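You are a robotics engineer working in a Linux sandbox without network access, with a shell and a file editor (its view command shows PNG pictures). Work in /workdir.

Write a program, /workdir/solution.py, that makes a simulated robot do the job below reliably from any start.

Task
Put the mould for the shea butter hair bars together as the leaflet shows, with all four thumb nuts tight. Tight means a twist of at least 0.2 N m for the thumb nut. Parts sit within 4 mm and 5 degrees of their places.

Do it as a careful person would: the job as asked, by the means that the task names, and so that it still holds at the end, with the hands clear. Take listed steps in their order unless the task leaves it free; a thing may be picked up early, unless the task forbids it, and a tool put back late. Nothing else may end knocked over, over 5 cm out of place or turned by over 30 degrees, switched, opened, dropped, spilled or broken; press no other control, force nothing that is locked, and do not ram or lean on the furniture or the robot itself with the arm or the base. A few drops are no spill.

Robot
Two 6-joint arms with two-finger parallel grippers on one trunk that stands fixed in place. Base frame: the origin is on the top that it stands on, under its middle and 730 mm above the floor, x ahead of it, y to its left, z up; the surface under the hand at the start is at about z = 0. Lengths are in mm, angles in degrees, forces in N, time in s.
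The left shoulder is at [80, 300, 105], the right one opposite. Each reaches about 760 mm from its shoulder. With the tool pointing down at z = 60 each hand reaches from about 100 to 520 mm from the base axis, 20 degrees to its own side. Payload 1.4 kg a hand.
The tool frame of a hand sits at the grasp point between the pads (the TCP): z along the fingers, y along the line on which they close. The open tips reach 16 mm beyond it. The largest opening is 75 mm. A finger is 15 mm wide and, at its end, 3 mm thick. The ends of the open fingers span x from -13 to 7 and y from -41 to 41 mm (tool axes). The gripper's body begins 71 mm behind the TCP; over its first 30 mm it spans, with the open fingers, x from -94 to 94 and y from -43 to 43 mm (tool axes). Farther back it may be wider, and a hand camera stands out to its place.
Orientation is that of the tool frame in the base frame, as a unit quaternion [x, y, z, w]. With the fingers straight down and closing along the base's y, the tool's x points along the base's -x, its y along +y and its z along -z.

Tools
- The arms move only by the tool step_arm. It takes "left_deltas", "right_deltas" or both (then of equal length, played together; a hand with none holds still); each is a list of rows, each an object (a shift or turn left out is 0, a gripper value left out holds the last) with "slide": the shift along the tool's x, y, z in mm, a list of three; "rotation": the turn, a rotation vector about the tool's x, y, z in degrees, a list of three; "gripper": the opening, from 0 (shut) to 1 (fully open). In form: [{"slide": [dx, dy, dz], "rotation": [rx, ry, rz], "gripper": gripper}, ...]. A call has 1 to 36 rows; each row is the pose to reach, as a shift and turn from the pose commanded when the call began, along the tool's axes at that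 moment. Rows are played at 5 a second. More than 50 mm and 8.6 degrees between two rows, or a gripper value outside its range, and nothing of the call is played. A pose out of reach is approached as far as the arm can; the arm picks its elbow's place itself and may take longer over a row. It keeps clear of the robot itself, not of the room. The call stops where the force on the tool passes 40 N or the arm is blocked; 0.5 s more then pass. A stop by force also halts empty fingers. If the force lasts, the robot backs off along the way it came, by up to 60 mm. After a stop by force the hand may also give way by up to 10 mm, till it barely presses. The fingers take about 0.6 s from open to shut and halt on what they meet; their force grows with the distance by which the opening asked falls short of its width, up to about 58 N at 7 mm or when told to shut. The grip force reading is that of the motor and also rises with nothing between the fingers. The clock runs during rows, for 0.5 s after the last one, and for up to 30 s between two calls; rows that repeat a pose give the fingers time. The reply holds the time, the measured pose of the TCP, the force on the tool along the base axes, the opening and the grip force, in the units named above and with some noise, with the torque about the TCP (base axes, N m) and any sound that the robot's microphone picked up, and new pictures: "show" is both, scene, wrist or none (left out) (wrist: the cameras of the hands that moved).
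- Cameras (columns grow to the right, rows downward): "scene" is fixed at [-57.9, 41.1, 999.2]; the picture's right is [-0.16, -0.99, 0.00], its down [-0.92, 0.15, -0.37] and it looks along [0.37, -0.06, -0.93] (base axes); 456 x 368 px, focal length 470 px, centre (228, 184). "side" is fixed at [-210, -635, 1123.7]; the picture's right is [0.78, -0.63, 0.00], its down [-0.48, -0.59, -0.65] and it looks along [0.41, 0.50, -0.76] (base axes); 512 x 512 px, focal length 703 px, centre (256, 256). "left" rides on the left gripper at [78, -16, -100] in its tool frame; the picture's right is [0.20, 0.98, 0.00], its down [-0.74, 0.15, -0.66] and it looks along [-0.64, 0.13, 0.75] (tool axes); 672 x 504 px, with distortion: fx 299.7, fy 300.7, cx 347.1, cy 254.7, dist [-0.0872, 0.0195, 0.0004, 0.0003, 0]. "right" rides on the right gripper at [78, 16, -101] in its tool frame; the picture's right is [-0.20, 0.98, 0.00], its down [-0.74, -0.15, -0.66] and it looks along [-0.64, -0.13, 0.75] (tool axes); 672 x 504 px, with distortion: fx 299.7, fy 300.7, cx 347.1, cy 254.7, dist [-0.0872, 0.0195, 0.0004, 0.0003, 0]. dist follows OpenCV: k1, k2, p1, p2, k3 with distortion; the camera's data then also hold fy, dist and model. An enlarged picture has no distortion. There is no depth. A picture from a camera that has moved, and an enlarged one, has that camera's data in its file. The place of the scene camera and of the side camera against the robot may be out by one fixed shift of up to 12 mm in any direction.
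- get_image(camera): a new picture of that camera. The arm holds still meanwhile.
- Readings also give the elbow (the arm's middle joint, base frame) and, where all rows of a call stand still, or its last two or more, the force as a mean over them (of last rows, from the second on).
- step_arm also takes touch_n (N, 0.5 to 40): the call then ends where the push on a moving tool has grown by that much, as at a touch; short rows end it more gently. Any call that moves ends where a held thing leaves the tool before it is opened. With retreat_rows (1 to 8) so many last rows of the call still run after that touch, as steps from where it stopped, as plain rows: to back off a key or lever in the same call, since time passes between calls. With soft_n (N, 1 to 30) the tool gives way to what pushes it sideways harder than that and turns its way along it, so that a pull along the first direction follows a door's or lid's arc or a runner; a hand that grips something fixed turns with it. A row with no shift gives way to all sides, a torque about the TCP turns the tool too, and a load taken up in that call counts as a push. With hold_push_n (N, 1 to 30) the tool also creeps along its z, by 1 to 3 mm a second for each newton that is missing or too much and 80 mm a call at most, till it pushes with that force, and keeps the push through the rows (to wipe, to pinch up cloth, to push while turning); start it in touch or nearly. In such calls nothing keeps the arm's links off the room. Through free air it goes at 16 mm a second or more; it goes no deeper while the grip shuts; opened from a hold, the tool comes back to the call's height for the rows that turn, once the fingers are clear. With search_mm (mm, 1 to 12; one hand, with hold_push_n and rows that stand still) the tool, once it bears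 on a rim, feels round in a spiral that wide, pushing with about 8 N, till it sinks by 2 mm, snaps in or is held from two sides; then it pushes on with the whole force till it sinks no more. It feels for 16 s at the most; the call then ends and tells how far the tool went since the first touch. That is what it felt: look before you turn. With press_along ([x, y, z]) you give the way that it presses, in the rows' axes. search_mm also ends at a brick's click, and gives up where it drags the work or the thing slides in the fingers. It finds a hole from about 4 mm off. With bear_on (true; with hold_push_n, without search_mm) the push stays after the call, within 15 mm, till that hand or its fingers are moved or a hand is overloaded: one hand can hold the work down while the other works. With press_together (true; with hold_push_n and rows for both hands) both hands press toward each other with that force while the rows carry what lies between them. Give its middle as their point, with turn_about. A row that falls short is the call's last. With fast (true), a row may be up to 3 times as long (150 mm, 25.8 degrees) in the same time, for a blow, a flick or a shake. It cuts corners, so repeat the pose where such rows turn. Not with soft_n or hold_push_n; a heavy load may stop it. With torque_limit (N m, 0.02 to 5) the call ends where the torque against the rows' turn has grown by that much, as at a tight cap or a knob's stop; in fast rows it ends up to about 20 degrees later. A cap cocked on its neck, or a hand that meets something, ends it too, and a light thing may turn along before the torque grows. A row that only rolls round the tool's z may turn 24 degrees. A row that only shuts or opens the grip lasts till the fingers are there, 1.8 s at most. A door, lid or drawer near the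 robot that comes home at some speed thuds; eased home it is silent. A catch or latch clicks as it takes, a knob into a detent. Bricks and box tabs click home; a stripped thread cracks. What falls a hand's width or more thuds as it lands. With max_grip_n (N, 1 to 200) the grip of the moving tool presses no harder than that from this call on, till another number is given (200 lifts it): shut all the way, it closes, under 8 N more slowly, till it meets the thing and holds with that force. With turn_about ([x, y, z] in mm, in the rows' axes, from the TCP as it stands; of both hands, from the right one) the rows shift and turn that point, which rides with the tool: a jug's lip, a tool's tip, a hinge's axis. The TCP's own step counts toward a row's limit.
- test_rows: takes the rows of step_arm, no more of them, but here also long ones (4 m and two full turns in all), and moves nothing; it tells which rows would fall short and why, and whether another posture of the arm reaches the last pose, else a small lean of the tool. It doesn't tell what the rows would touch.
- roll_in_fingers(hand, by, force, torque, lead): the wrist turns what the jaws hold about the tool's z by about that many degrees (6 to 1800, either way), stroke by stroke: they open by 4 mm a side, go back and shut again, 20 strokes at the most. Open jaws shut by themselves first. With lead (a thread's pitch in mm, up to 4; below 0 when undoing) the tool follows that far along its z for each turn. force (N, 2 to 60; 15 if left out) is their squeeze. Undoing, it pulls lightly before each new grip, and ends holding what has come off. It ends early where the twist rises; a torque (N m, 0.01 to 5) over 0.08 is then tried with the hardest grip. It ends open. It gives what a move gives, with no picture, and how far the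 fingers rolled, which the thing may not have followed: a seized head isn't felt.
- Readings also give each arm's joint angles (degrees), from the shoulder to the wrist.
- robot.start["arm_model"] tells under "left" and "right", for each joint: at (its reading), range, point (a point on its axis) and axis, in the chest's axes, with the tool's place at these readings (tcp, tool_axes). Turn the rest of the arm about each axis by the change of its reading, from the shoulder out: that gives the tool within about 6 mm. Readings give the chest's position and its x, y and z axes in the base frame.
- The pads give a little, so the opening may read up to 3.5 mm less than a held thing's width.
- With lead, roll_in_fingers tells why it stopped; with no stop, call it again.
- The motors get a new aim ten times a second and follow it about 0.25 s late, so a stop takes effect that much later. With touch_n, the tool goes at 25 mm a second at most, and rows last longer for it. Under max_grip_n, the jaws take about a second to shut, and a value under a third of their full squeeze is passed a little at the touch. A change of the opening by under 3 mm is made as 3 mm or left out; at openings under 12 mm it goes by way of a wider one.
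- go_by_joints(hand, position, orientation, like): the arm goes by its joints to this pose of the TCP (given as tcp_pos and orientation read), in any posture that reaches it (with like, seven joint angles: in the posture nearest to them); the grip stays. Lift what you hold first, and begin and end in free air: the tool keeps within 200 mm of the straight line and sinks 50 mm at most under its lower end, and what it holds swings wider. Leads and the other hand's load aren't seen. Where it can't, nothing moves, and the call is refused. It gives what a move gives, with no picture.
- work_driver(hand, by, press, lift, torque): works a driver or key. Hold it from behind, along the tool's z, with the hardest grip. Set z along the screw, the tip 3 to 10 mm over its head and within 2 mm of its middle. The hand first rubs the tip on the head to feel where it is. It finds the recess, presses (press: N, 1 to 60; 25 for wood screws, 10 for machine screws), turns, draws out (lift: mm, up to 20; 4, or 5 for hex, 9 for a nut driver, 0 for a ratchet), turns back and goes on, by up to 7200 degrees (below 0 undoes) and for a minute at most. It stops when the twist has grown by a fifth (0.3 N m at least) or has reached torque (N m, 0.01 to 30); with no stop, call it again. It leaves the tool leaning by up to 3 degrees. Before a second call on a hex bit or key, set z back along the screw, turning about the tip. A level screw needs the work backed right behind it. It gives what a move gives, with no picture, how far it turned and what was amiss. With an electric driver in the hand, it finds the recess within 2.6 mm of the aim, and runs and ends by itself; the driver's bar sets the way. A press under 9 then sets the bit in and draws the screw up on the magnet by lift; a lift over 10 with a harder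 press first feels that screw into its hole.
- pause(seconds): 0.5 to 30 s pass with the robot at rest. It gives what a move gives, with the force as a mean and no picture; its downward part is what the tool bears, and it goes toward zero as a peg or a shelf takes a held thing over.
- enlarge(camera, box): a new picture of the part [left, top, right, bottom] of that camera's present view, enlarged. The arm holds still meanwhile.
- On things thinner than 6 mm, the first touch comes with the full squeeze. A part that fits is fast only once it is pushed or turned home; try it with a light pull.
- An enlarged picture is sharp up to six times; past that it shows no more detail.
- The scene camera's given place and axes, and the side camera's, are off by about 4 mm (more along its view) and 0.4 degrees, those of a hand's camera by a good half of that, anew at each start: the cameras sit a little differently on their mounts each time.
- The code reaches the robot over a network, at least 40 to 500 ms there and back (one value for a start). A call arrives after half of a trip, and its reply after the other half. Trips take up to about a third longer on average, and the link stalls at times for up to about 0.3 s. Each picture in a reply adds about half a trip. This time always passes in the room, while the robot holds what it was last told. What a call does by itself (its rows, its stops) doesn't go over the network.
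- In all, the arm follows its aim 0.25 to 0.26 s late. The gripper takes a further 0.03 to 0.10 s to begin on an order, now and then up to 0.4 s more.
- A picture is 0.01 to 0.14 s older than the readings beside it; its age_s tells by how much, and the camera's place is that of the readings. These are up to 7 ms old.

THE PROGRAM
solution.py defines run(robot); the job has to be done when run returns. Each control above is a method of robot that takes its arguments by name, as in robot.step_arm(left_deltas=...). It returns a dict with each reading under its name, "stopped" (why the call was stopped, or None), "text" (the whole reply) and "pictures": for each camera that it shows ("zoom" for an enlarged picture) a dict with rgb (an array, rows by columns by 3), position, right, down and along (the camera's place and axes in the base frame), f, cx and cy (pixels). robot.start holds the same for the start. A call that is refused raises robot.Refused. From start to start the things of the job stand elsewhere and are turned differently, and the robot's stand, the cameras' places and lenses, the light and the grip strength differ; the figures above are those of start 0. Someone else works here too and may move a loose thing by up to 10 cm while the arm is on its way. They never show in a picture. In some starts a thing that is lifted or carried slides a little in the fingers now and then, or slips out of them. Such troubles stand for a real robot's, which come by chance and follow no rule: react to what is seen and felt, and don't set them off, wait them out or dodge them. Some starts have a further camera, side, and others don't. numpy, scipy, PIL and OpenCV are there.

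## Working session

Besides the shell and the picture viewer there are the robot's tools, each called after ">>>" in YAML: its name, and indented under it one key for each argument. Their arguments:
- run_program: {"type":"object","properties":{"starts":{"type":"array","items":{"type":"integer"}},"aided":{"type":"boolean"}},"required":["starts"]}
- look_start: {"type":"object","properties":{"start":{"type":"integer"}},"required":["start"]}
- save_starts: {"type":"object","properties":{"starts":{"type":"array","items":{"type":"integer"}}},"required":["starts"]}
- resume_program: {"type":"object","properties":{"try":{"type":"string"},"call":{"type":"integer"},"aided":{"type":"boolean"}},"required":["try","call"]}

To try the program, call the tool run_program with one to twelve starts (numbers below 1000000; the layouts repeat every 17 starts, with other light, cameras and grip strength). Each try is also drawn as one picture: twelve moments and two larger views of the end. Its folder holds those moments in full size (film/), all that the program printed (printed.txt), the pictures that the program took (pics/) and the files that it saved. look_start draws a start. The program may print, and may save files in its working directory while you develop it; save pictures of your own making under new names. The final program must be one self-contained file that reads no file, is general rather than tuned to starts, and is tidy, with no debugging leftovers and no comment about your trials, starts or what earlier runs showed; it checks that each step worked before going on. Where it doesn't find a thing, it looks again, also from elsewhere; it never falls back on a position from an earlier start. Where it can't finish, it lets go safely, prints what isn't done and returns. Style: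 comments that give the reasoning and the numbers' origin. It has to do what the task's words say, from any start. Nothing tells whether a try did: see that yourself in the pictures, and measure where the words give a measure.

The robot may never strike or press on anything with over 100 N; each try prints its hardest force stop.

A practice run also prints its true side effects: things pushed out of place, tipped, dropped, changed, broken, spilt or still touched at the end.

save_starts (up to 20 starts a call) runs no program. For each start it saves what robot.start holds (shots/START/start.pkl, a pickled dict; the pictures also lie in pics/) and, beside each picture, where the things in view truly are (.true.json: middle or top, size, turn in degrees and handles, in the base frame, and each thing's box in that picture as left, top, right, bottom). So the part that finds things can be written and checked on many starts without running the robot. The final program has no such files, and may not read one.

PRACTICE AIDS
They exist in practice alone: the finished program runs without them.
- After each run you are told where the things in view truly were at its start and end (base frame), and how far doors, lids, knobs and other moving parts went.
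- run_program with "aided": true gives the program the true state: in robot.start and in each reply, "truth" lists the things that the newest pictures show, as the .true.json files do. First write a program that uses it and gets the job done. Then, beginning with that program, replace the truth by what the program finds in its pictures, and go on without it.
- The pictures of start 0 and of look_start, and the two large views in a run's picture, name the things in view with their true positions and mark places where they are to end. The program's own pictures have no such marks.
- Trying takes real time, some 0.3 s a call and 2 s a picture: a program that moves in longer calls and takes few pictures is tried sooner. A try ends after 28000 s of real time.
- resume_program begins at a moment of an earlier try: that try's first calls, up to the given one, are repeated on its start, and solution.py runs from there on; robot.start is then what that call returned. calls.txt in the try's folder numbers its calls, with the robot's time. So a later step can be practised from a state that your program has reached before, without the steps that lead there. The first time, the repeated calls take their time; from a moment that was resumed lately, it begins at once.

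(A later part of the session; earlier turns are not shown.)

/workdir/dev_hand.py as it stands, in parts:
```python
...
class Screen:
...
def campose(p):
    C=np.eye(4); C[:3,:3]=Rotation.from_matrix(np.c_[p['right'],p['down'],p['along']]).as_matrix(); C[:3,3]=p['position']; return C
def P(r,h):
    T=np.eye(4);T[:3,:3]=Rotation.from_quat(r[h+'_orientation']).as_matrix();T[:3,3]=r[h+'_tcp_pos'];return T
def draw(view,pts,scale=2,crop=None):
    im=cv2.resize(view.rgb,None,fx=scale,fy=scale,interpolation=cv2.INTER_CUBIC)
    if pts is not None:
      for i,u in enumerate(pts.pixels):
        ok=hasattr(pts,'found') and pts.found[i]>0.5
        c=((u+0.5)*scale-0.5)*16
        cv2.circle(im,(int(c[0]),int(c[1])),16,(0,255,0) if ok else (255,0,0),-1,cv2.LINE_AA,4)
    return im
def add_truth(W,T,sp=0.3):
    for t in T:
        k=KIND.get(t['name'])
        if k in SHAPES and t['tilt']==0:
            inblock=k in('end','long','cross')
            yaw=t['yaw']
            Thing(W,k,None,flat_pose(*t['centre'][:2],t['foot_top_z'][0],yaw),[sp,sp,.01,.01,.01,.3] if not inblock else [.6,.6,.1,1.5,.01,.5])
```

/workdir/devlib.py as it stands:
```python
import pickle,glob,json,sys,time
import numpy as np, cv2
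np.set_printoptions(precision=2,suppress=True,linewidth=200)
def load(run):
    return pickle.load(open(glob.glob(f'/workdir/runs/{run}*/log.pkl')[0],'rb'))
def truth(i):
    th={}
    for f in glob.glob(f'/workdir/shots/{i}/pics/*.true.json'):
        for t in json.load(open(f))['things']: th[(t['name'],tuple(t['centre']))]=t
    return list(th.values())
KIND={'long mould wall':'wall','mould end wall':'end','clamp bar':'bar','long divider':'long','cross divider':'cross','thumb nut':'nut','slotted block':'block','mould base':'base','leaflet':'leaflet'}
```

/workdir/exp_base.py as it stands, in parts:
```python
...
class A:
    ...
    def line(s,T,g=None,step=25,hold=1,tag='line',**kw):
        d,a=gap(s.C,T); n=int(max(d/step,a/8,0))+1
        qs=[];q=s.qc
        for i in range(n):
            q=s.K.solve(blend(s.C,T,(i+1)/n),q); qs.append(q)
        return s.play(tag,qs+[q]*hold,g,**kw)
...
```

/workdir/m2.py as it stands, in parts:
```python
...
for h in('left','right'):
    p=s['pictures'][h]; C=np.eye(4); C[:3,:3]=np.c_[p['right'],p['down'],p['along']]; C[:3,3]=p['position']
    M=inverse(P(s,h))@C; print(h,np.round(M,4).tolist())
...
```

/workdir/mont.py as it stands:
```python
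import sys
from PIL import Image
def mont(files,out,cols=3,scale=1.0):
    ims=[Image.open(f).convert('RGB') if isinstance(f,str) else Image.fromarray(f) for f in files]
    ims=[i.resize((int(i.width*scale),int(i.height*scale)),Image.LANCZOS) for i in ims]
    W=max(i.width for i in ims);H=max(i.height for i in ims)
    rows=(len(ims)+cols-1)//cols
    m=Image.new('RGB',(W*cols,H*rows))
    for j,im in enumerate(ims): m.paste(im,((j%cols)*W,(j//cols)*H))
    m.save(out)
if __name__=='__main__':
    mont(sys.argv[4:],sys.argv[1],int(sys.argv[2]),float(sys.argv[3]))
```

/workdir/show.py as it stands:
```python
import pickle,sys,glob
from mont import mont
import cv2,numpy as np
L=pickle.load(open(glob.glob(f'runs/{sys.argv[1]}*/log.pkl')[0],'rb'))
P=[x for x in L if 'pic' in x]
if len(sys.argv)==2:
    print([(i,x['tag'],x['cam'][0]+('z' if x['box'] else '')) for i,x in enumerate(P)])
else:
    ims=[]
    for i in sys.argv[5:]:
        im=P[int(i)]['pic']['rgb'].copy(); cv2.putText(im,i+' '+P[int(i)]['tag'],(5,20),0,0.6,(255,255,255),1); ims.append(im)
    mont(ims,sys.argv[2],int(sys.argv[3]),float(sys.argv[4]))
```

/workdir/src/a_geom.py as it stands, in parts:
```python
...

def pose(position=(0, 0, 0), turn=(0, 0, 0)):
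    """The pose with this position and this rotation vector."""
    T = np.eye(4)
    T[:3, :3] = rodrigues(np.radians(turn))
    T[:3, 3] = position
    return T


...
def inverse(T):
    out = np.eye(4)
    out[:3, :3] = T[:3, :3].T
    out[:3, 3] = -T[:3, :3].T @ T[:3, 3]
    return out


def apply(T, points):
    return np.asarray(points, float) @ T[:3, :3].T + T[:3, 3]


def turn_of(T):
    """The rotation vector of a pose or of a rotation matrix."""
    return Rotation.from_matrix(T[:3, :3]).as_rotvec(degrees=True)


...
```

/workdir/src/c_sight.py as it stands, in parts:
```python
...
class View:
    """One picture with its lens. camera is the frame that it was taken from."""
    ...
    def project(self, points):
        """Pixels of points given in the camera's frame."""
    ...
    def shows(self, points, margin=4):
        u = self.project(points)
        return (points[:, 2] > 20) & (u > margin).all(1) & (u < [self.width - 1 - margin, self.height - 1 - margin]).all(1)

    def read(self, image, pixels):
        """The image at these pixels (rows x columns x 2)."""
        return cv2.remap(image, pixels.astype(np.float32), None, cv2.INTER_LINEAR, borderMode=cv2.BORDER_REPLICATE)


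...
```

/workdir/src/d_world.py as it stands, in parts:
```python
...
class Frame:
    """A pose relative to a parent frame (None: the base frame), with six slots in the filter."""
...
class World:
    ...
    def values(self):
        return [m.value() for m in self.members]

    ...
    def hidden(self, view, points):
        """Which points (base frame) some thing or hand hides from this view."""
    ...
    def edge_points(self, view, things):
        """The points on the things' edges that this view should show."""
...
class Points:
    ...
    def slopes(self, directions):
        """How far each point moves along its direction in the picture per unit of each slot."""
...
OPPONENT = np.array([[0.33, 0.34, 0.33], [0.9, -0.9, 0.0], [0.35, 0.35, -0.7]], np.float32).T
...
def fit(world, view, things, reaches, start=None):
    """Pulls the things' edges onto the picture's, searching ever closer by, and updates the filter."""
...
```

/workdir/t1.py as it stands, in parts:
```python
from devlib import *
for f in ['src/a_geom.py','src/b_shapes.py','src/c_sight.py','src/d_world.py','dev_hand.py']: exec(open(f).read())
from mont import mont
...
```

View /workdir/v/b.png

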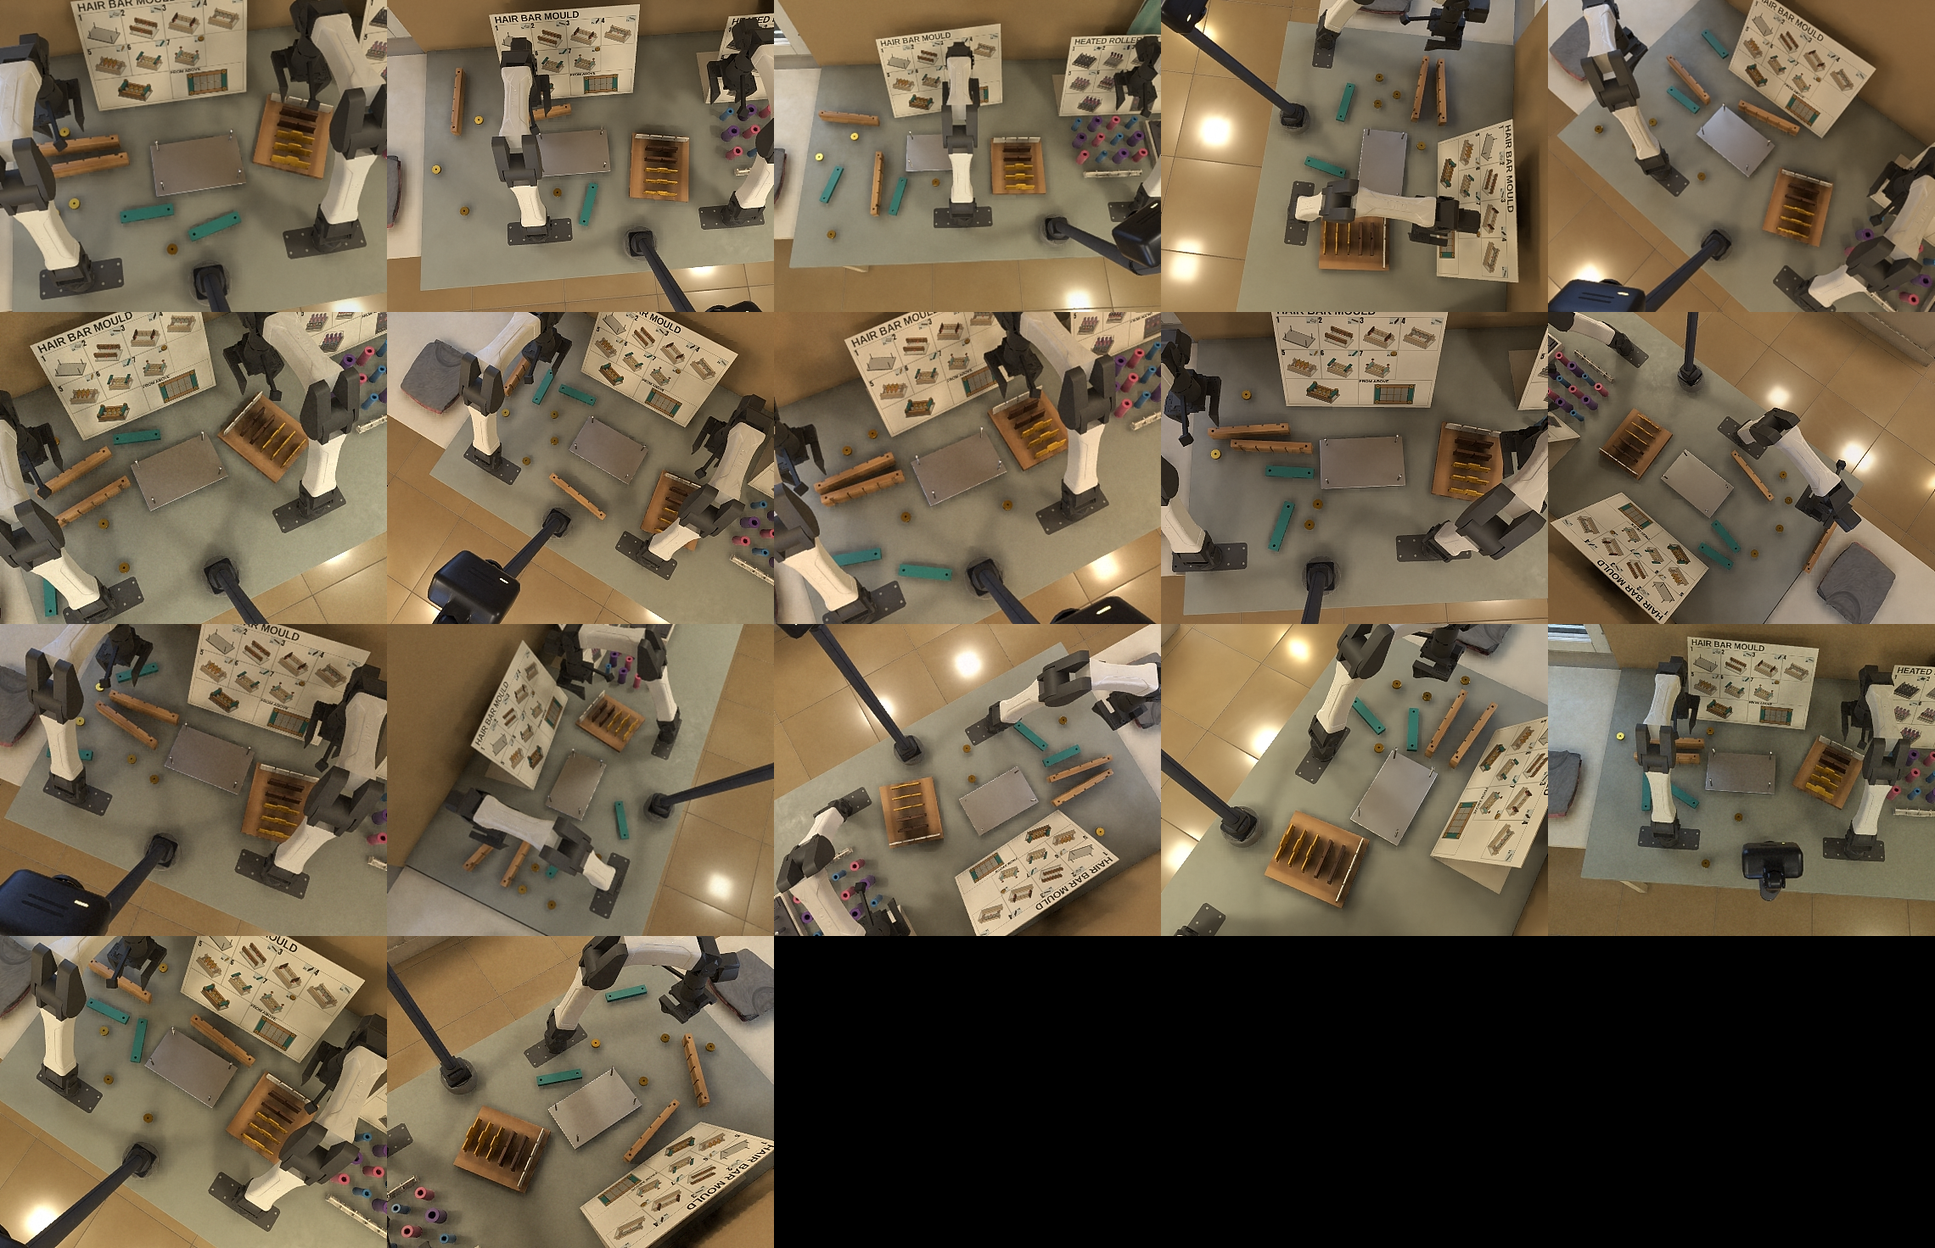

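View /workdir/v/c.png

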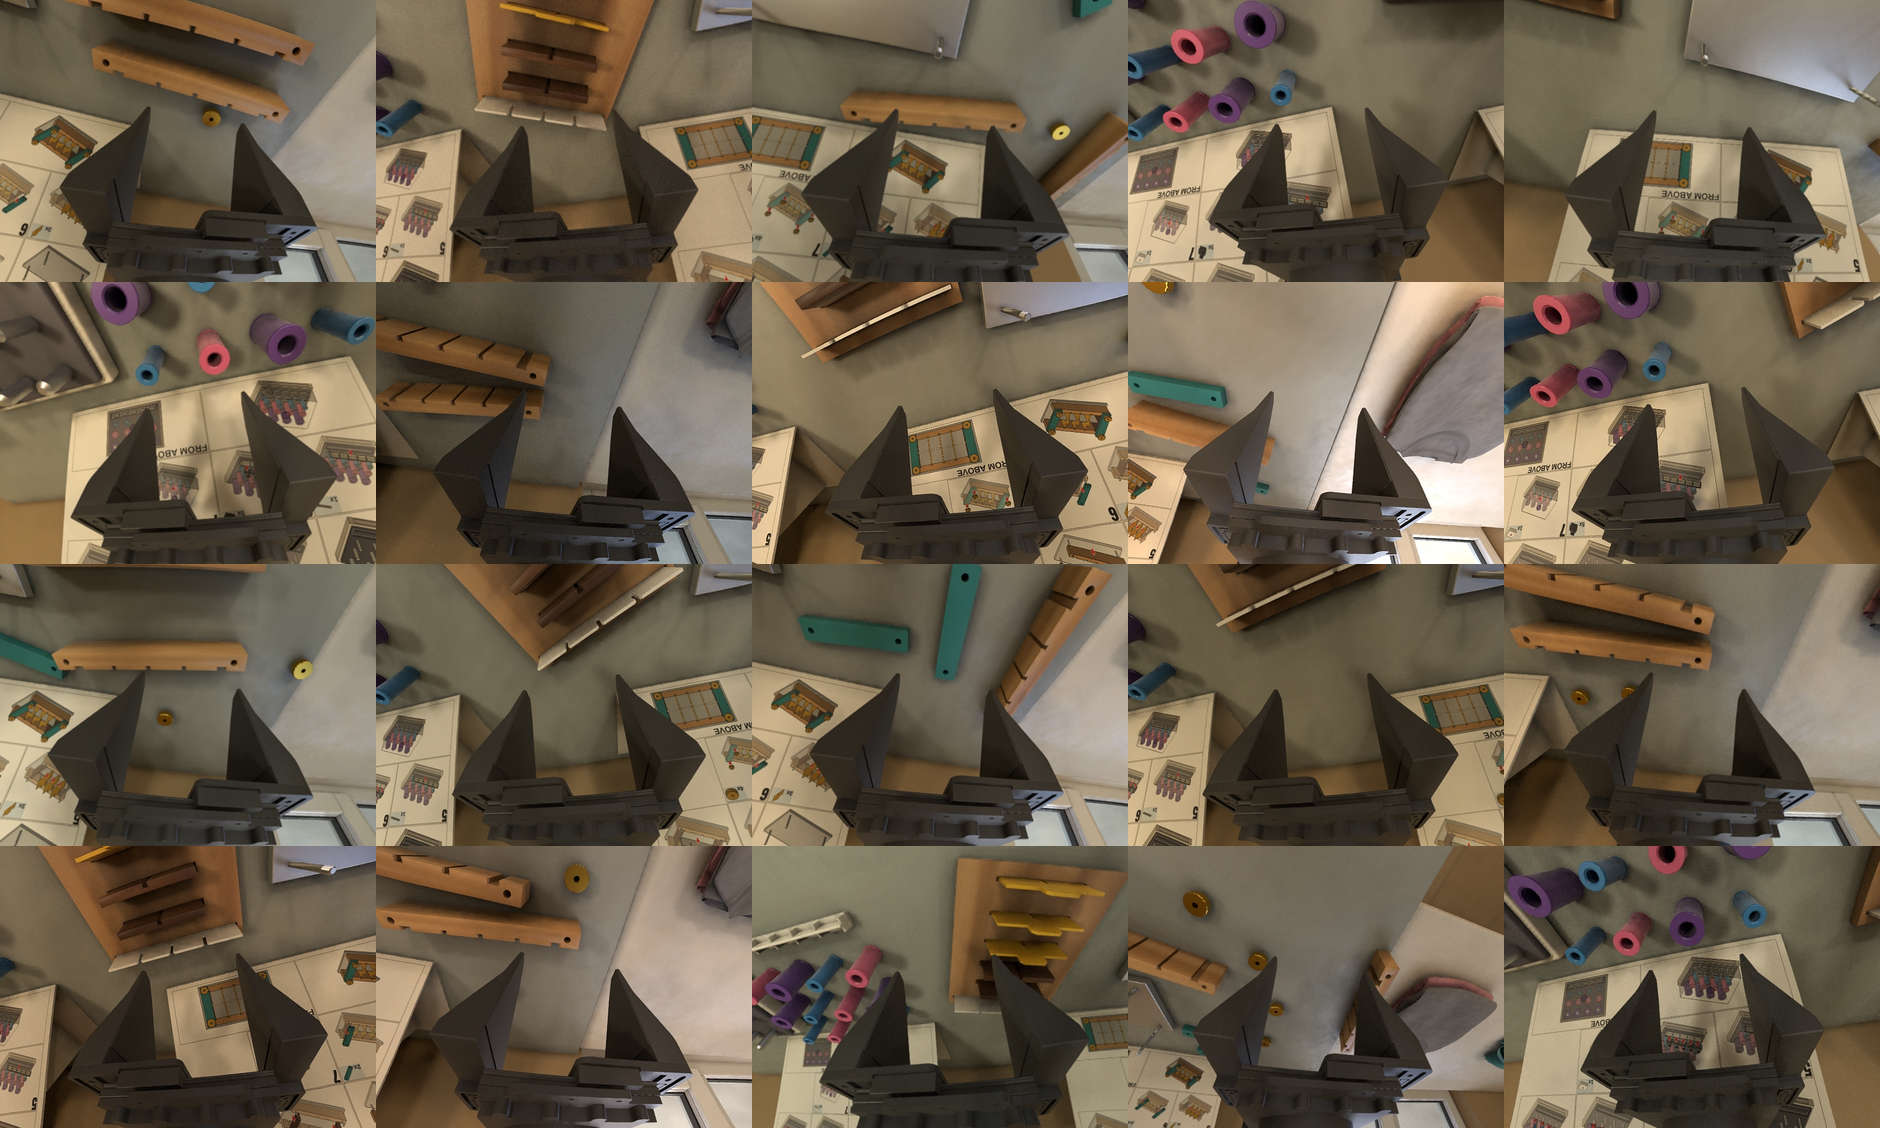

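```bash
cd /workdir && cat > dev_search0.py <<'E'
BINS=8
def edge_maps(view, reach):
    if not hasattr(view,'ways'):
        im=view.smooth@OPPONENT
        gx,gy=cv2.Sobel(im,-1,1,0,scale=1/8),cv2.Sobel(im,-1,0,1,scale=1/8)
        xx,xy,yy=[cv2.transform(a,np.ones((1,3))) for a in (gx*gx,gx*gy,gy*gy)]
        c=(xx+yy)/(im[...,0]+40)**2
        s=(255*c/(c+0.025**2)).astype(np.uint8)
        w=(np.arctan2(2*xy,xx-yy)*(BINS/(2*np.pi))+BINS).astype(np.uint8)
        view.ways=[np.where((w%BINS==b)|((w+1)%BINS==b),s,0) for b in range(BINS)]
    k=max(1,int(reach/1.5)); size=2*int(reach*0.7)+1
    m=np.array([cv2.GaussianBlur(cv2.dilate(w,np.ones((size,size),np.uint8))[::k,::k].astype(np.float32),(0,0),0.6*reach/k) for w in view.ways])
    return (m-0.7*m.mean(0))/255,k
def search(world,view,things,rng=np.random.default_rng(0)):
    pts=world.edge_points(view,things)
    if len(pts.owner)<8: return None
    n=len(pts.owner); pick=rng.permutation(n)[:300]
    J=np.stack([pts.slopes(np.tile(e,(n,1))) for e in np.eye(2)],1)[pick]
    w,V=np.linalg.eigh(world.doubt); root=V*np.sqrt(np.maximum(w,0))
    _,s,Vt=np.linalg.svd((J@root).reshape(-1,len(w))/np.sqrt(len(pick)),full_matrices=False)
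    k=max(1,min(8,(s>0.7).sum())); basis=root@Vt[:k].T; A=(J@basis).astype(np.float32); s=s[:k]
    b=np.round(np.arctan2(pts.across[pick,1],pts.across[pick,0])*BINS/np.pi).astype(int)%BINS
    wt=np.where(pts.outline[pick],1,.5); wt/=wt.sum()
    z=rng.normal(size=(2500,k))*1.1; reach=max(1.5,s[0]/4)
    while True:
        m,kk=edge_maps(view,reach)
        for rep in range(2):
            u=((pts.pixels[pick].astype(np.float32)+np.einsum('nik,hk->hni',A,z.astype(np.float32),optimize=True))/kk+.5).astype(np.int32)
            sc=m[b,u[...,1].clip(0,m.shape[1]-1),u[...,0].clip(0,m.shape[2]-1)]@wt-0.003*(z**2).sum(1)
            o=np.argsort(-sc)[:60]; best=z[o[0]]
            z=np.vstack([z[o],np.repeat(z[o],12,0)+rng.normal(size=(720,k))*np.minimum(0.6,0.6*reach/s)])
        if reach<=1.5: break
        reach=max(1.5,reach/1.8)
    return basis@best
E
cat > t2.py <<'E'
from devlib import *
for f in ['src/a_geom.py','src/b_shapes.py','src/c_sight.py','src/d_world.py','dev_hand.py','dev_search0.py']: exec(open(f).read())
from mont import mont
ims=[];S=[]
for i in range(17):
  st=pickle.load(open(f'shots/{i}/start.pkl','rb')); T0=truth(i)
  for cam,p in st['pictures'].items():
    W=World(); add_truth(W,T0); wrist=cam in('left','right')
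    c=Frame(W,None,campose(p),[5,5,5,2.5,2.5,2.5] if wrist else [8,8,8,.4,.4,.4]); v=View(p,c)
    if wrist: W.screens.append(Screen(c,inverse(P(st,cam))@campose(p),75))
    t=time.time(); by=search(W,v,W.things); t1=time.time()-t
    if by is None: continue
    pts=fit(W,v,W.things,[4,2.5,2],by)
    if pts is None: continue
    print(i,cam,'%.2f %.2f'%(t1,time.time()-t),c.local[:3,3]-p['position'],turn_of(c.local@inverse(campose(p))),len(pts.owner),'%.2f'%pts.found.mean())
    if wrist and len(pts.owner)>100: ims.append(draw(v,pts,1))
    if pts.found.mean()>0.4 and len(pts.owner)>100:
      for th in W.things:
        T=th.pose(); sp=apply(T,th.shape.spots[:,0]+0.3*th.shape.spots[:,1]); nn=th.shape.spots[:,1]@T[:3,:3].T
        e=c.pose()[:3,3]-sp; k=((e*nn).sum(1)/np.linalg.norm(e,axis=1)>0.3)&v.shows(apply(inverse(c.pose()),sp))&~W.hidden(v,sp)
        if k.sum() and (pts.owner==W.things.index(th)).sum() and pts.found[pts.owner==W.things.index(th)].mean()>0.55:
            S.append((i,cam,th.kind,v.read(v.smooth,v.project(apply(inverse(c.pose()),sp[k]))[None])[0],nn[k,2]>.5))
      g=np.array([(x,y,0) for x in range(50,450,15) for y in range(-300,600,15)],float); k=v.shows(apply(inverse(c.pose()),g))&~W.hidden(v,g)
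      S.append((i,cam,'table',v.read(v.smooth,v.project(apply(inverse(c.pose()),g[k]))[None])[0],None))
pickle.dump(S,open('v/col.pkl','wb'))
mont(ims[:12],'v/a.png',4,0.7)
E
python3 t2.py | awk '{print substr($0,1,100)}' | grep -E "left|right|^[0-3] "
```

```text
0 scene 0.15 0.22 [ 0.04  3.   -2.52] [0.21 0.33 0.14] 357 0.69
0 right 0.24 0.30 [-1.    3.57  0.28] [-0.08 -0.3  -0.32] 298 0.77
0 left 0.17 0.23 [ 0.68 -4.07 -0.69] [-1.3  -1.51  3.11] 338 0.71
0 side 0.12 0.19 [ 0.79  4.99 -4.08] [-0.09  0.24  0.01] 511 0.74
1 scene 0.10 0.17 [-2.3  -4.02 11.48] [-0.08 -0.04 -0.38] 244 0.73
1 left 0.15 0.20 [ 4.03 -0.6  -1.93] [ 0.52  0.61 -0.09] 295 0.69
1 side 0.09 0.15 [-0.59 -3.4  -1.97] [-0.07 -0.09  0.  ] 297 0.67
2 scene 0.07 0.11 [ 7.71  1.91 -5.08] [ 0.39 -0.06  0.5 ] 262 0.75
2 side 0.08 0.12 [-1.54  3.06  6.33] [ 0.29 -0.05  0.03] 304 0.65
3 scene 0.07 0.12 [ 1.47 -4.94 -4.37] [-0.24  0.07  0.01] 242 0.76
3 right 0.12 0.17 [ 4.11  3.34 -2.48] [-0.2   0.39 -2.48] 161 0.81
3 left 0.20 0.26 [ 2.39 -0.77  0.44] [ 0.8   0.29 -1.94] 321 0.73
3 side 0.12 0.17 [ 0.08 -2.73 -3.76] [-0.17  0.18 -0.05] 368 0.66
4 right 0.11 0.13 [-0.17  3.96 10.12] [-2.07 -0.22  0.96] 36 0.77
4 left 0.13 0.18 [-4.5   4.82 -2.63] [-1.   -0.63 -0.37] 142 0.82
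5 right 0.14 0.18 [-4.04 -2.79 -2.7 ] [ 1.4  -1.52  0.46] 228 0.80
5 left 0.14 0.21 [6.98 4.72 1.65] [ 0.08  2.44 -1.94] 320 0.67
6 right 0.15 0.20 [-0.21  1.03 -3.89] [-0.41 -0.26  0.11] 104 0.82
6 left 0.17 0.23 [-1.82 -3.9  -1.32] [-0.23 -1.79  2.91] 330 0.77
7 right 0.13 0.18 [ 1.18 -0.22 -1.72] [ 2.16 -1.01 -0.79] 280 0.81
7 left 0.18 0.23 [5.98 7.11 6.74] [-0.52  3.38 -4.33] 389 0.70
8 right 0.20 0.27 [-7.43 -6.84 -9.29] [-2.24 -2.92  0.65] 264 0.75
8 left 0.18 0.25 [5.82 2.25 1.97] [ 1.41  2.07 -2.85] 343 0.74
9 left 0.15 0.20 [-14.8    3.93  -0.04] [ 2.15 -1.54  2.46] 306 0.69
10 right 0.15 0.20 [-2.18 -4.35 -2.52] [ 0.78 -0.96  2.6 ] 142 0.80
10 left 0.20 0.28 [ 3.73 -2.76  1.86] [ 1.88  1.71 -0.41] 378 0.73
11 right 0.14 0.20 [ 1.78 -4.82 -2.57] [-0.89  1.28  4.49] 227 0.78
11 left 0.16 0.22 [-1.59 -4.27 -0.17] [ 0.02 -0.3   1.28] 432 0.72
12 left 0.15 0.20 [ 4.54  0.75 -7.14] [-3.32 -2.03 -0.1 ] 314 0.73
13 left 0.17 0.23 [-0.75  0.55 -4.46] [-0.89 -1.04 -0.1 ] 421 0.74
14 right 0.15 0.21 [ 4.46 -1.13 -0.48] [-1.38  1.7   0.73] 284 0.77
14 left 0.15 0.20 [4.03 2.   3.44] [ 1.19  2.4  -4.01] 373 0.75
15 right 0.17 0.22 [ 5.8  -0.06  2.5 ] [-0.7   2.8   1.08] 271 0.79
15 left 0.15 0.20 [10.4  -1.52  9.82] [-0.38  5.98  2.32] 364 0.71
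16 left 0.15 0.21 [ -8.     6.   -10.58] [ 0.41 -2.75  0.24] 241 0.72
```

View /workdir/v/a.png

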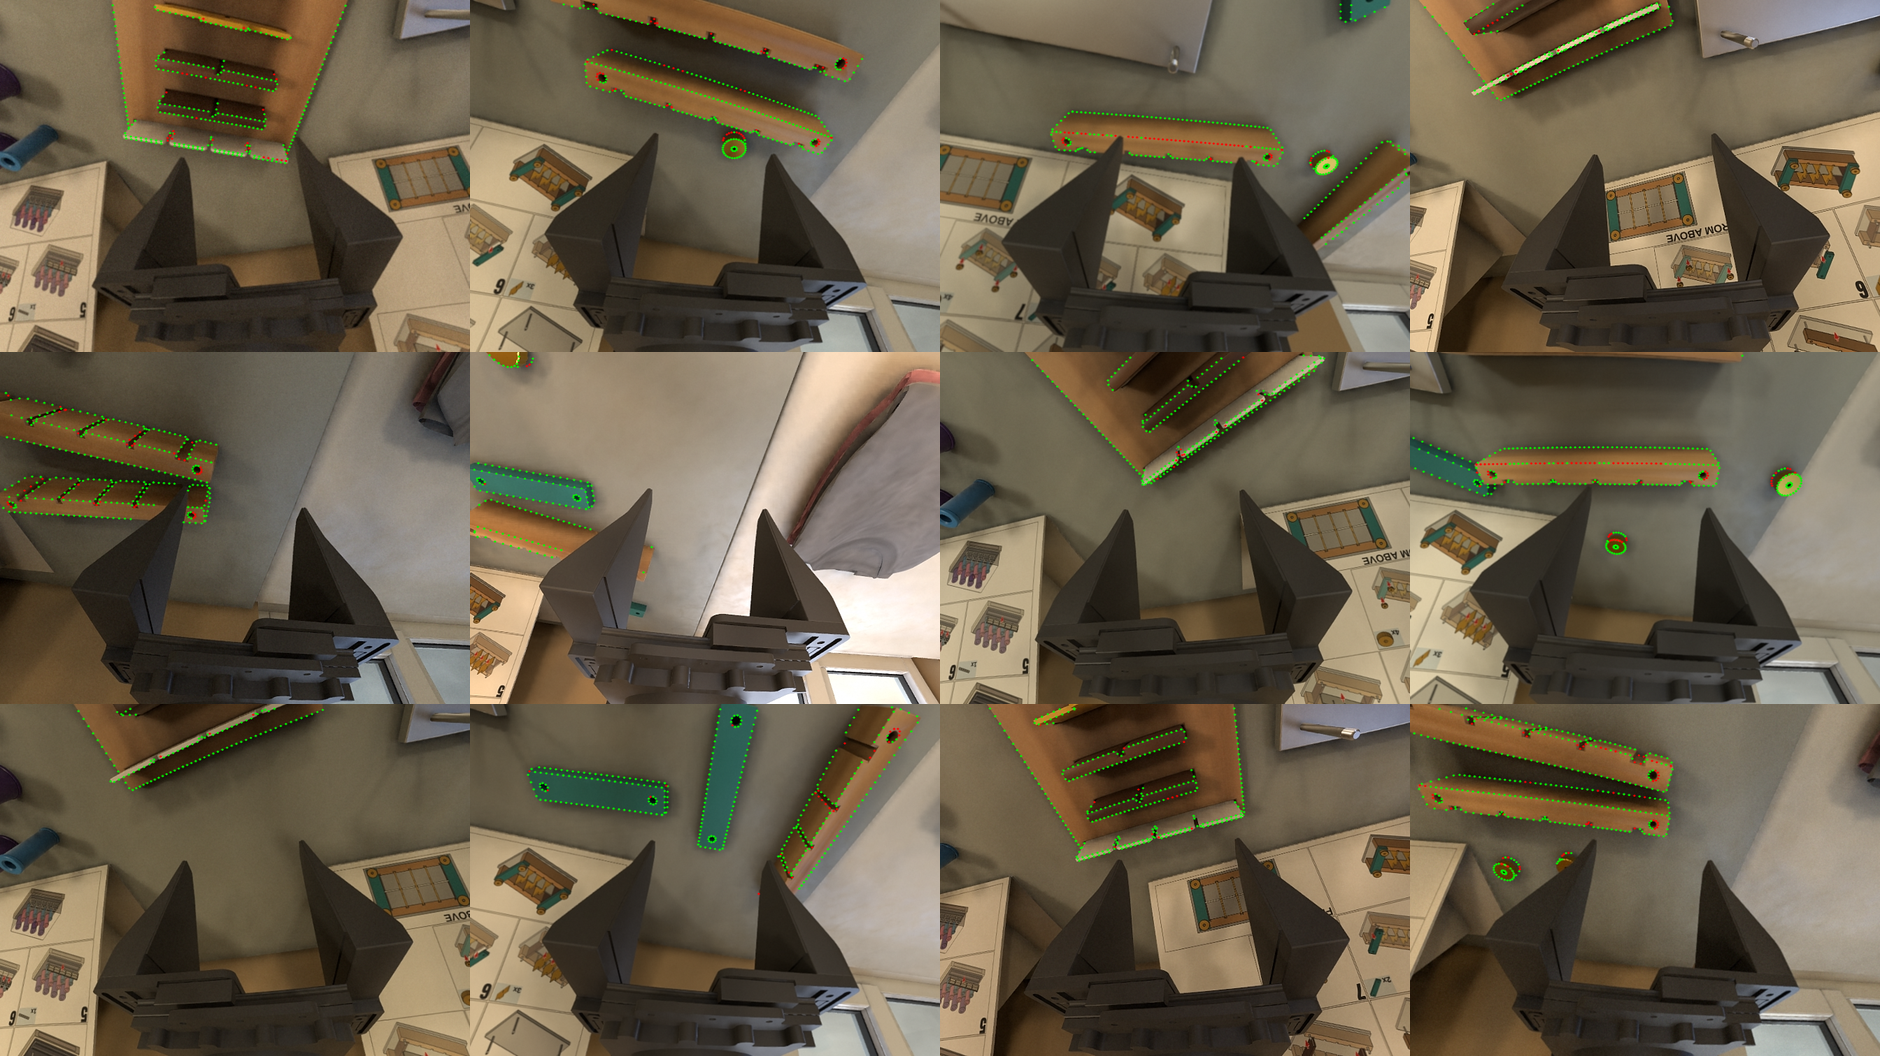

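```bash
cd /workdir && cat > t3.py <<'E'
from devlib import *
S=pickle.load(open('v/col.pkl','rb'))
tab={(i,c):np.median(x,0) for i,c,k,x,_ in S if k=='table' and len(x)>20}
def feat(x): 
    l=np.log(x+4); return np.stack([l[...,0]-l[...,1],l[...,2]-l[...,1],l[...,1]],-1)
F=np.array([feat(v) for v in tab.values()]); print('table',F.mean(0),F.std(0),F.min(0),F.max(0))
img=np.zeros((900,1000,3),np.uint8)+255
col=dict(wall=(255,120,0),block=(255,0,255),end=(90,40,0),cross=(220,200,0),long=(0,0,255),bar=(0,160,140),nut=(255,0,0),table=(120,120,120))
for k in col:
  for top in (True,False):
    X=[feat(x if t is None else x[t==top]) for i,c,kk,x,t in S if kk==k and (i,c) in tab]
    X=np.vstack(X); print(k,top,len(X),'5%',np.percentile(X,5,0),'50%',np.median(X,0),'95%',np.percentile(X,95,0))
    for x in X[np.random.permutation(len(X))[:700]]: cv2.circle(img,(int(500+x[0]*500),int(150-x[1]*380)),2 if top else 1,col[k][::-1],-1)
cv2.line(img,(500,0),(500,900),(0,0,0));cv2.line(img,(0,150),(1000,150),(0,0,0))
cv2.imwrite('v/b.png',img)
E
python3 t3.py
```

```text
table [ 0.08 -0.19  4.69] [0.03 0.04 0.11] [ 0.01 -0.26  4.37] [ 0.14 -0.08  4.98]
wall True 3342 5% [ 0.15 -0.61  4.19] 50% [ 0.31 -0.43  4.7 ] 95% [ 0.41 -0.13  4.95]
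wall False 5708 5% [ 0.2  -0.73  3.66] 50% [ 0.36 -0.58  4.3 ] 95% [ 0.44 -0.27  4.73]
block True 1756 5% [ 0.13 -0.89  3.79] 50% [ 0.37 -0.54  4.37] 95% [ 0.45 -0.22  4.79]
block False 168 5% [ 0.24 -0.63  3.72] 50% [ 0.33 -0.52  4.16] 95% [ 0.4 -0.4  4.4]
end True 1451 5% [ 0.28 -0.55  3.6 ] 50% [ 0.39 -0.41  3.94] 95% [ 0.47 -0.24  4.28]
end False 1664 5% [ 0.38 -0.93  2.92] 50% [ 0.52 -0.66  3.34] 95% [ 0.63 -0.46  3.87]
cross True 911 5% [ 0.26 -1.17  4.42] 50% [ 0.32 -0.83  4.75] 95% [ 0.39 -0.57  5.  ]
cross False 1707 5% [ 0.33 -1.8   3.93] 50% [ 0.41 -1.42  4.39] 95% [ 0.49 -0.78  4.8 ]
long True 611 5% [ 0.06 -0.29  4.32] 50% [ 0.12 -0.22  4.97] 95% [ 0.17 -0.16  5.22]
long False 1155 5% [ 0.09 -0.33  4.07] 50% [ 0.15 -0.26  4.62] 95% [ 0.21 -0.2   5.01]
bar True 5041 5% [-0.7  -0.18  4.34] 50% [-0.57 -0.12  4.65] 95% [-0.13  0.    4.9 ]
bar False 1287 5% [-0.75 -0.25  3.88] 50% [-0.42 -0.17  4.2 ] 95% [ 0.08 -0.09  4.71]
nut True 5010 5% [ 0.04 -1.54  4.08] 50% [ 0.29 -0.86  4.42] 95% [ 0.44 -0.35  5.28]
nut False 590 5% [ 0.12 -0.96  3.84] 50% [ 0.22 -0.6   4.14] 95% [ 0.32 -0.34  4.46]
table True 50244 5% [ 0.01 -0.3   3.91] 50% [ 0.08 -0.19  4.69] 95% [ 0.2  -0.03  5.18]
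table False 50244 5% [ 0.01 -0.3   3.91] 50% [ 0.08 -0.19  4.69] 95% [ 0.2  -0.03  5.18]
```

View /workdir/v/b.png

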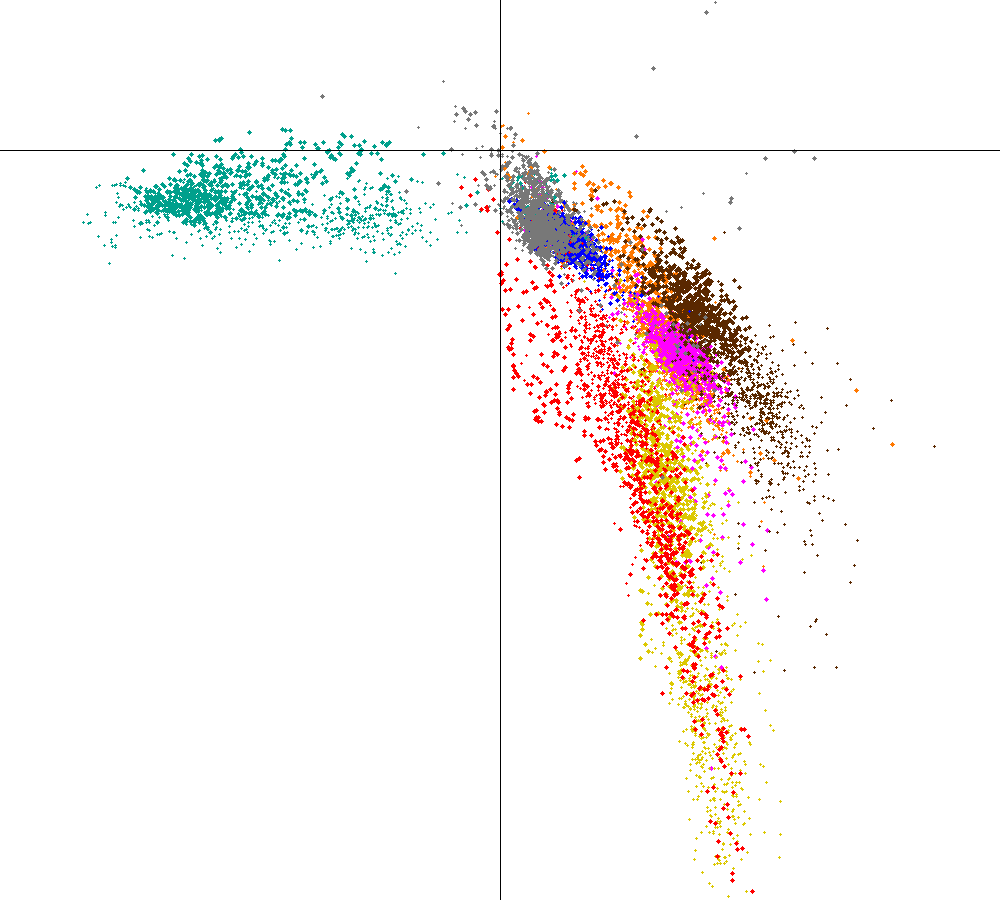

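```bash
cd /workdir && python3 show.py 006 && python3 show.py 005
```

```text
[(0, 'wall above', 'l'), (1, 'wall near', 'l'), (2, 'wall at', 'l'), (3, 'wall gripped', 'l'), (4, 'wall hover', 'l'), (5, 'wall hover', 'lz'), (6, 'wall hover', 'sz'), (7, 'wall shown', 'r'), (8, 'wall shown', 'rz'), (9, 'wall shown', 'r'), (10, 'wall shown', 'rz'), (11, 'wall shown', 'r'), (12, 'wall shown', 'rz'), (13, 'clamp above', 'l'), (14, 'clamp near', 'l'), (15, 'clamp at', 'l'), (16, 'clamp gripped', 'l'), (17, 'clamp hover', 'l'), (18, 'clamp hover', 'lz'), (19, 'clamp hover', 'sz'), (20, 'clamp shown', 'r'), (21, 'clamp shown', 'rz'), (22, 'clamp shown', 'r'), (23, 'clamp shown', 'rz'), (24, 'nut above', 'l'), (25, 'nut near', 'l'), (26, 'nut at', 'l'), (27, 'nut gripped', 'l'), (28, 'nut hover', 'l'), (29, 'nut hover', 'lz'), (30, 'nut hover', 'sz'), (31, 'nut shown', 'r'), (32, 'nut shown', 'rz'), (33, 'nut shown', 'r'), (34, 'nut shown', 'rz'), (35, 'nut shown', 'r'), (36, 'nut shown', 'rz'), (37, 'cross above', 'r'), (38, 'cross near', 'r'), (39, 'cross at', 'r'), (40, 'cross gripped', 'r'), (41, 'cross hover', 'r'), (42, 'cross hover', 'rz'), (43, 'cross hover', 'sz'), (44, 'cross shown', 'l'), (45, 'cross shown', 'lz'), (46, 'cross shown', 'l'), (47, 'cross shown', 'lz'), (48, 'end above', 'r'), (49, 'end near', 'r'), (50, 'end at', 'r'), (51, 'end gripped', 'r'), (52, 'end hover', 'r'), (53, 'end hover', 'rz'), (54, 'end hover', 'sz'), (55, 'end shown', 'l'), (56, 'end shown', 'lz'), (57, 'end shown', 'l'), (58, 'end shown', 'lz'), (59, 'end shown', 'l'), (60, 'end shown', 'lz'), (61, 'long above', 'r'), (62, 'long near', 'r'), (63, 'long at', 'r'), (64, 'long gripped', 'r'), (65, 'long hover', 'r'), (66, 'long hover', 'rz'), (67, 'long hover', 'sz'), (68, 'long shown', 'l'),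 (69, 'long shown', 'lz'), (70, 'long shown', 'l'), (71, 'long shown', 'lz')]
[(0, 'cycle', 'l'), (1, 'cycle', 'l'), (2, 'cycle', 'l'), (3, 'cycle', 'l'), (4, 'cycle', 'l'), (5, 'cycle', 'l'), (6, 'cycle', 'l'), (7, 'cycle', 'l'), (8, 'cycle', 'l'), (9, 'cycle', 'l'), (10, 'cycle', 'l'), (11, 'cycle', 'l'), (12, 'cycle', 'l'), (13, 'cycle', 'l'), (14, 'cycle', 'l'), (15, 'cycle', 'l'), (16, 'cycle', 'l'), (17, 'cycle', 'l'), (18, 'cycle', 'l'), (19, 'cycle', 'l'), (20, 'cycle', 'l'), (21, 'cycle', 'l'), (22, 'cycle', 'l'), (23, 'cycle', 'l'), (24, 'cycle', 'l'), (25, 'cycle', 'l'), (26, 'cycle', 'l'), (27, 'cycle', 'l'), (28, 'plate', 'l'), (29, 'plate', 'l'), (30, 'plate', 'l'), (31, 'block', 'r'), (32, 'block', 'rz'), (33, 'block', 'r'), (34, 'block', 'rz'), (35, 'block', 'r'), (36, 'block', 'rz')]
```

```bash
cd /workdir && python3 show.py 006 v/a.png 3 0.95 32 34 36 29 25 18 45 47 5
```

```text
(no output)
```

View /workdir/v/a.png

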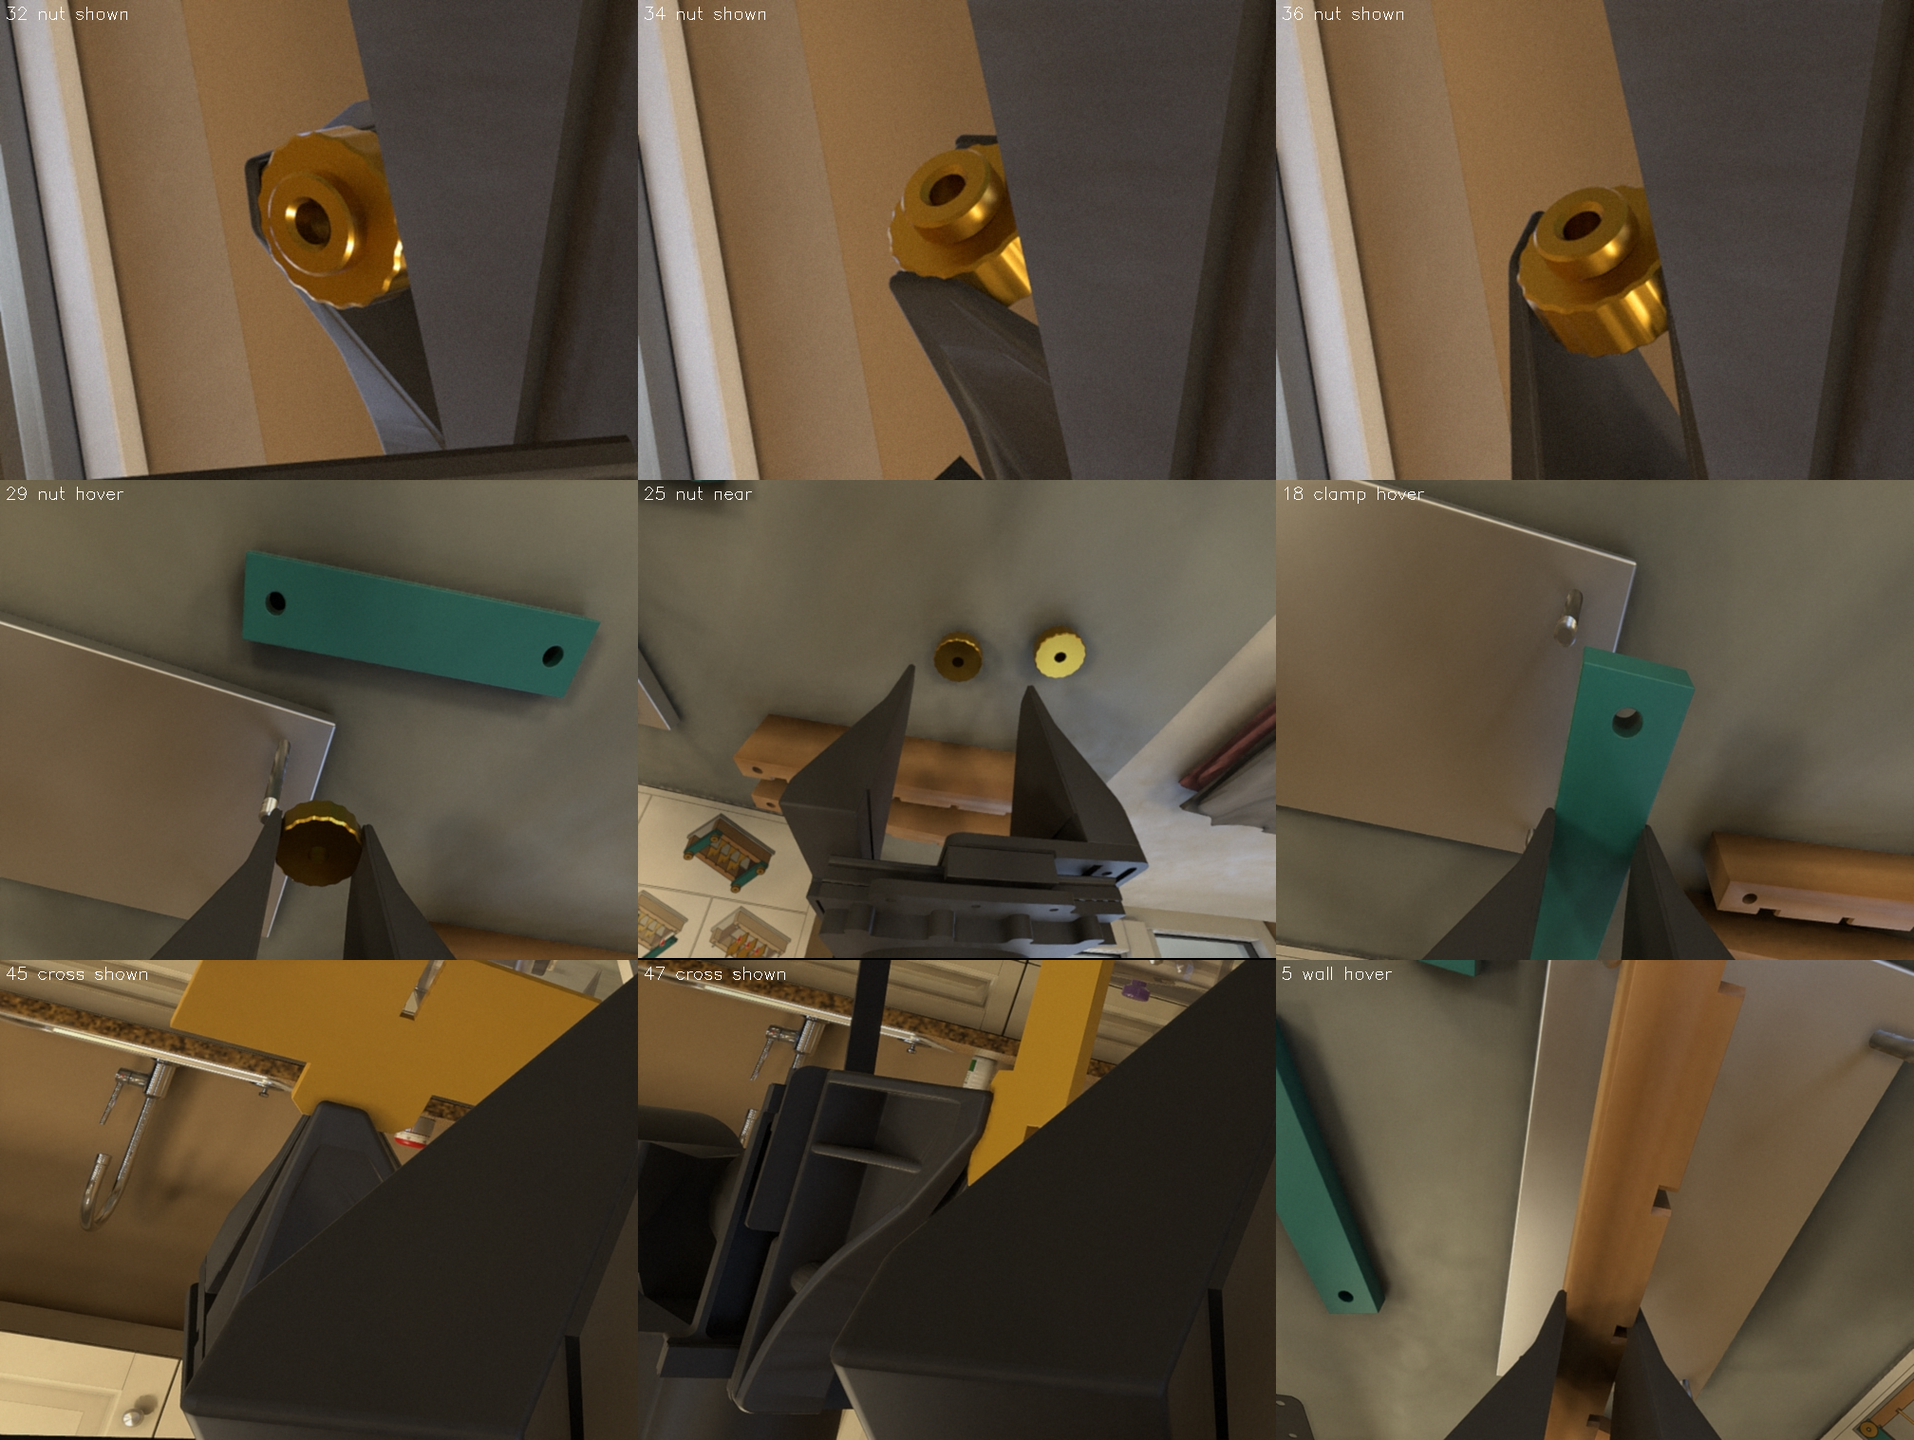

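```bash
cd /workdir && cat > crop.py <<'E'
import pickle,sys,glob
from mont import mont
import cv2,numpy as np
from PIL import Image
# usage: crop.py out cols size  run:idx:x:y:half | file:x:y:half
ims=[];C={}
for a in sys.argv[4:]:
    p=a.split(':')
    if len(p)==5:
        if p[0] not in C: C[p[0]]=[x for x in pickle.load(open(glob.glob(f'runs/{p[0]}*/log.pkl')[0],'rb')) if 'pic' in x]
        im=C[p[0]][int(p[1])]['pic']['rgb']
    else: im=np.array(Image.open(p[0]).convert('RGB'))
    x,y,h=map(int,p[-3:]); im=np.pad(im,((h,h),(h,h),(0,0)))[y:y+2*h,x:x+2*h]
    im=(255*(im/255.)**0.7).astype(np.uint8)
    ims.append(cv2.resize(im,(int(sys.argv[3]),)*2,interpolation=cv2.INTER_CUBIC))
mont(ims,sys.argv[1],int(sys.argv[2]))
E
python3 crop.py v/a.png 4 400 006:5:440:40:50 006:5:400:245:50 006:29:285:320:50 006:18:305:150:50 runs/002_start0/pics/015_zoom.png:235:70:50 runs/002_start0/pics/015_zoom.png:310:410:50 runs/002_start0/pics/016_zoom.png:290:210:70 runs/002_start0/pics/016_zoom.png:390:190:70; python3 show.py 005 v/b.png 3 0.95 32 34 36
```

```text
(no output)
```

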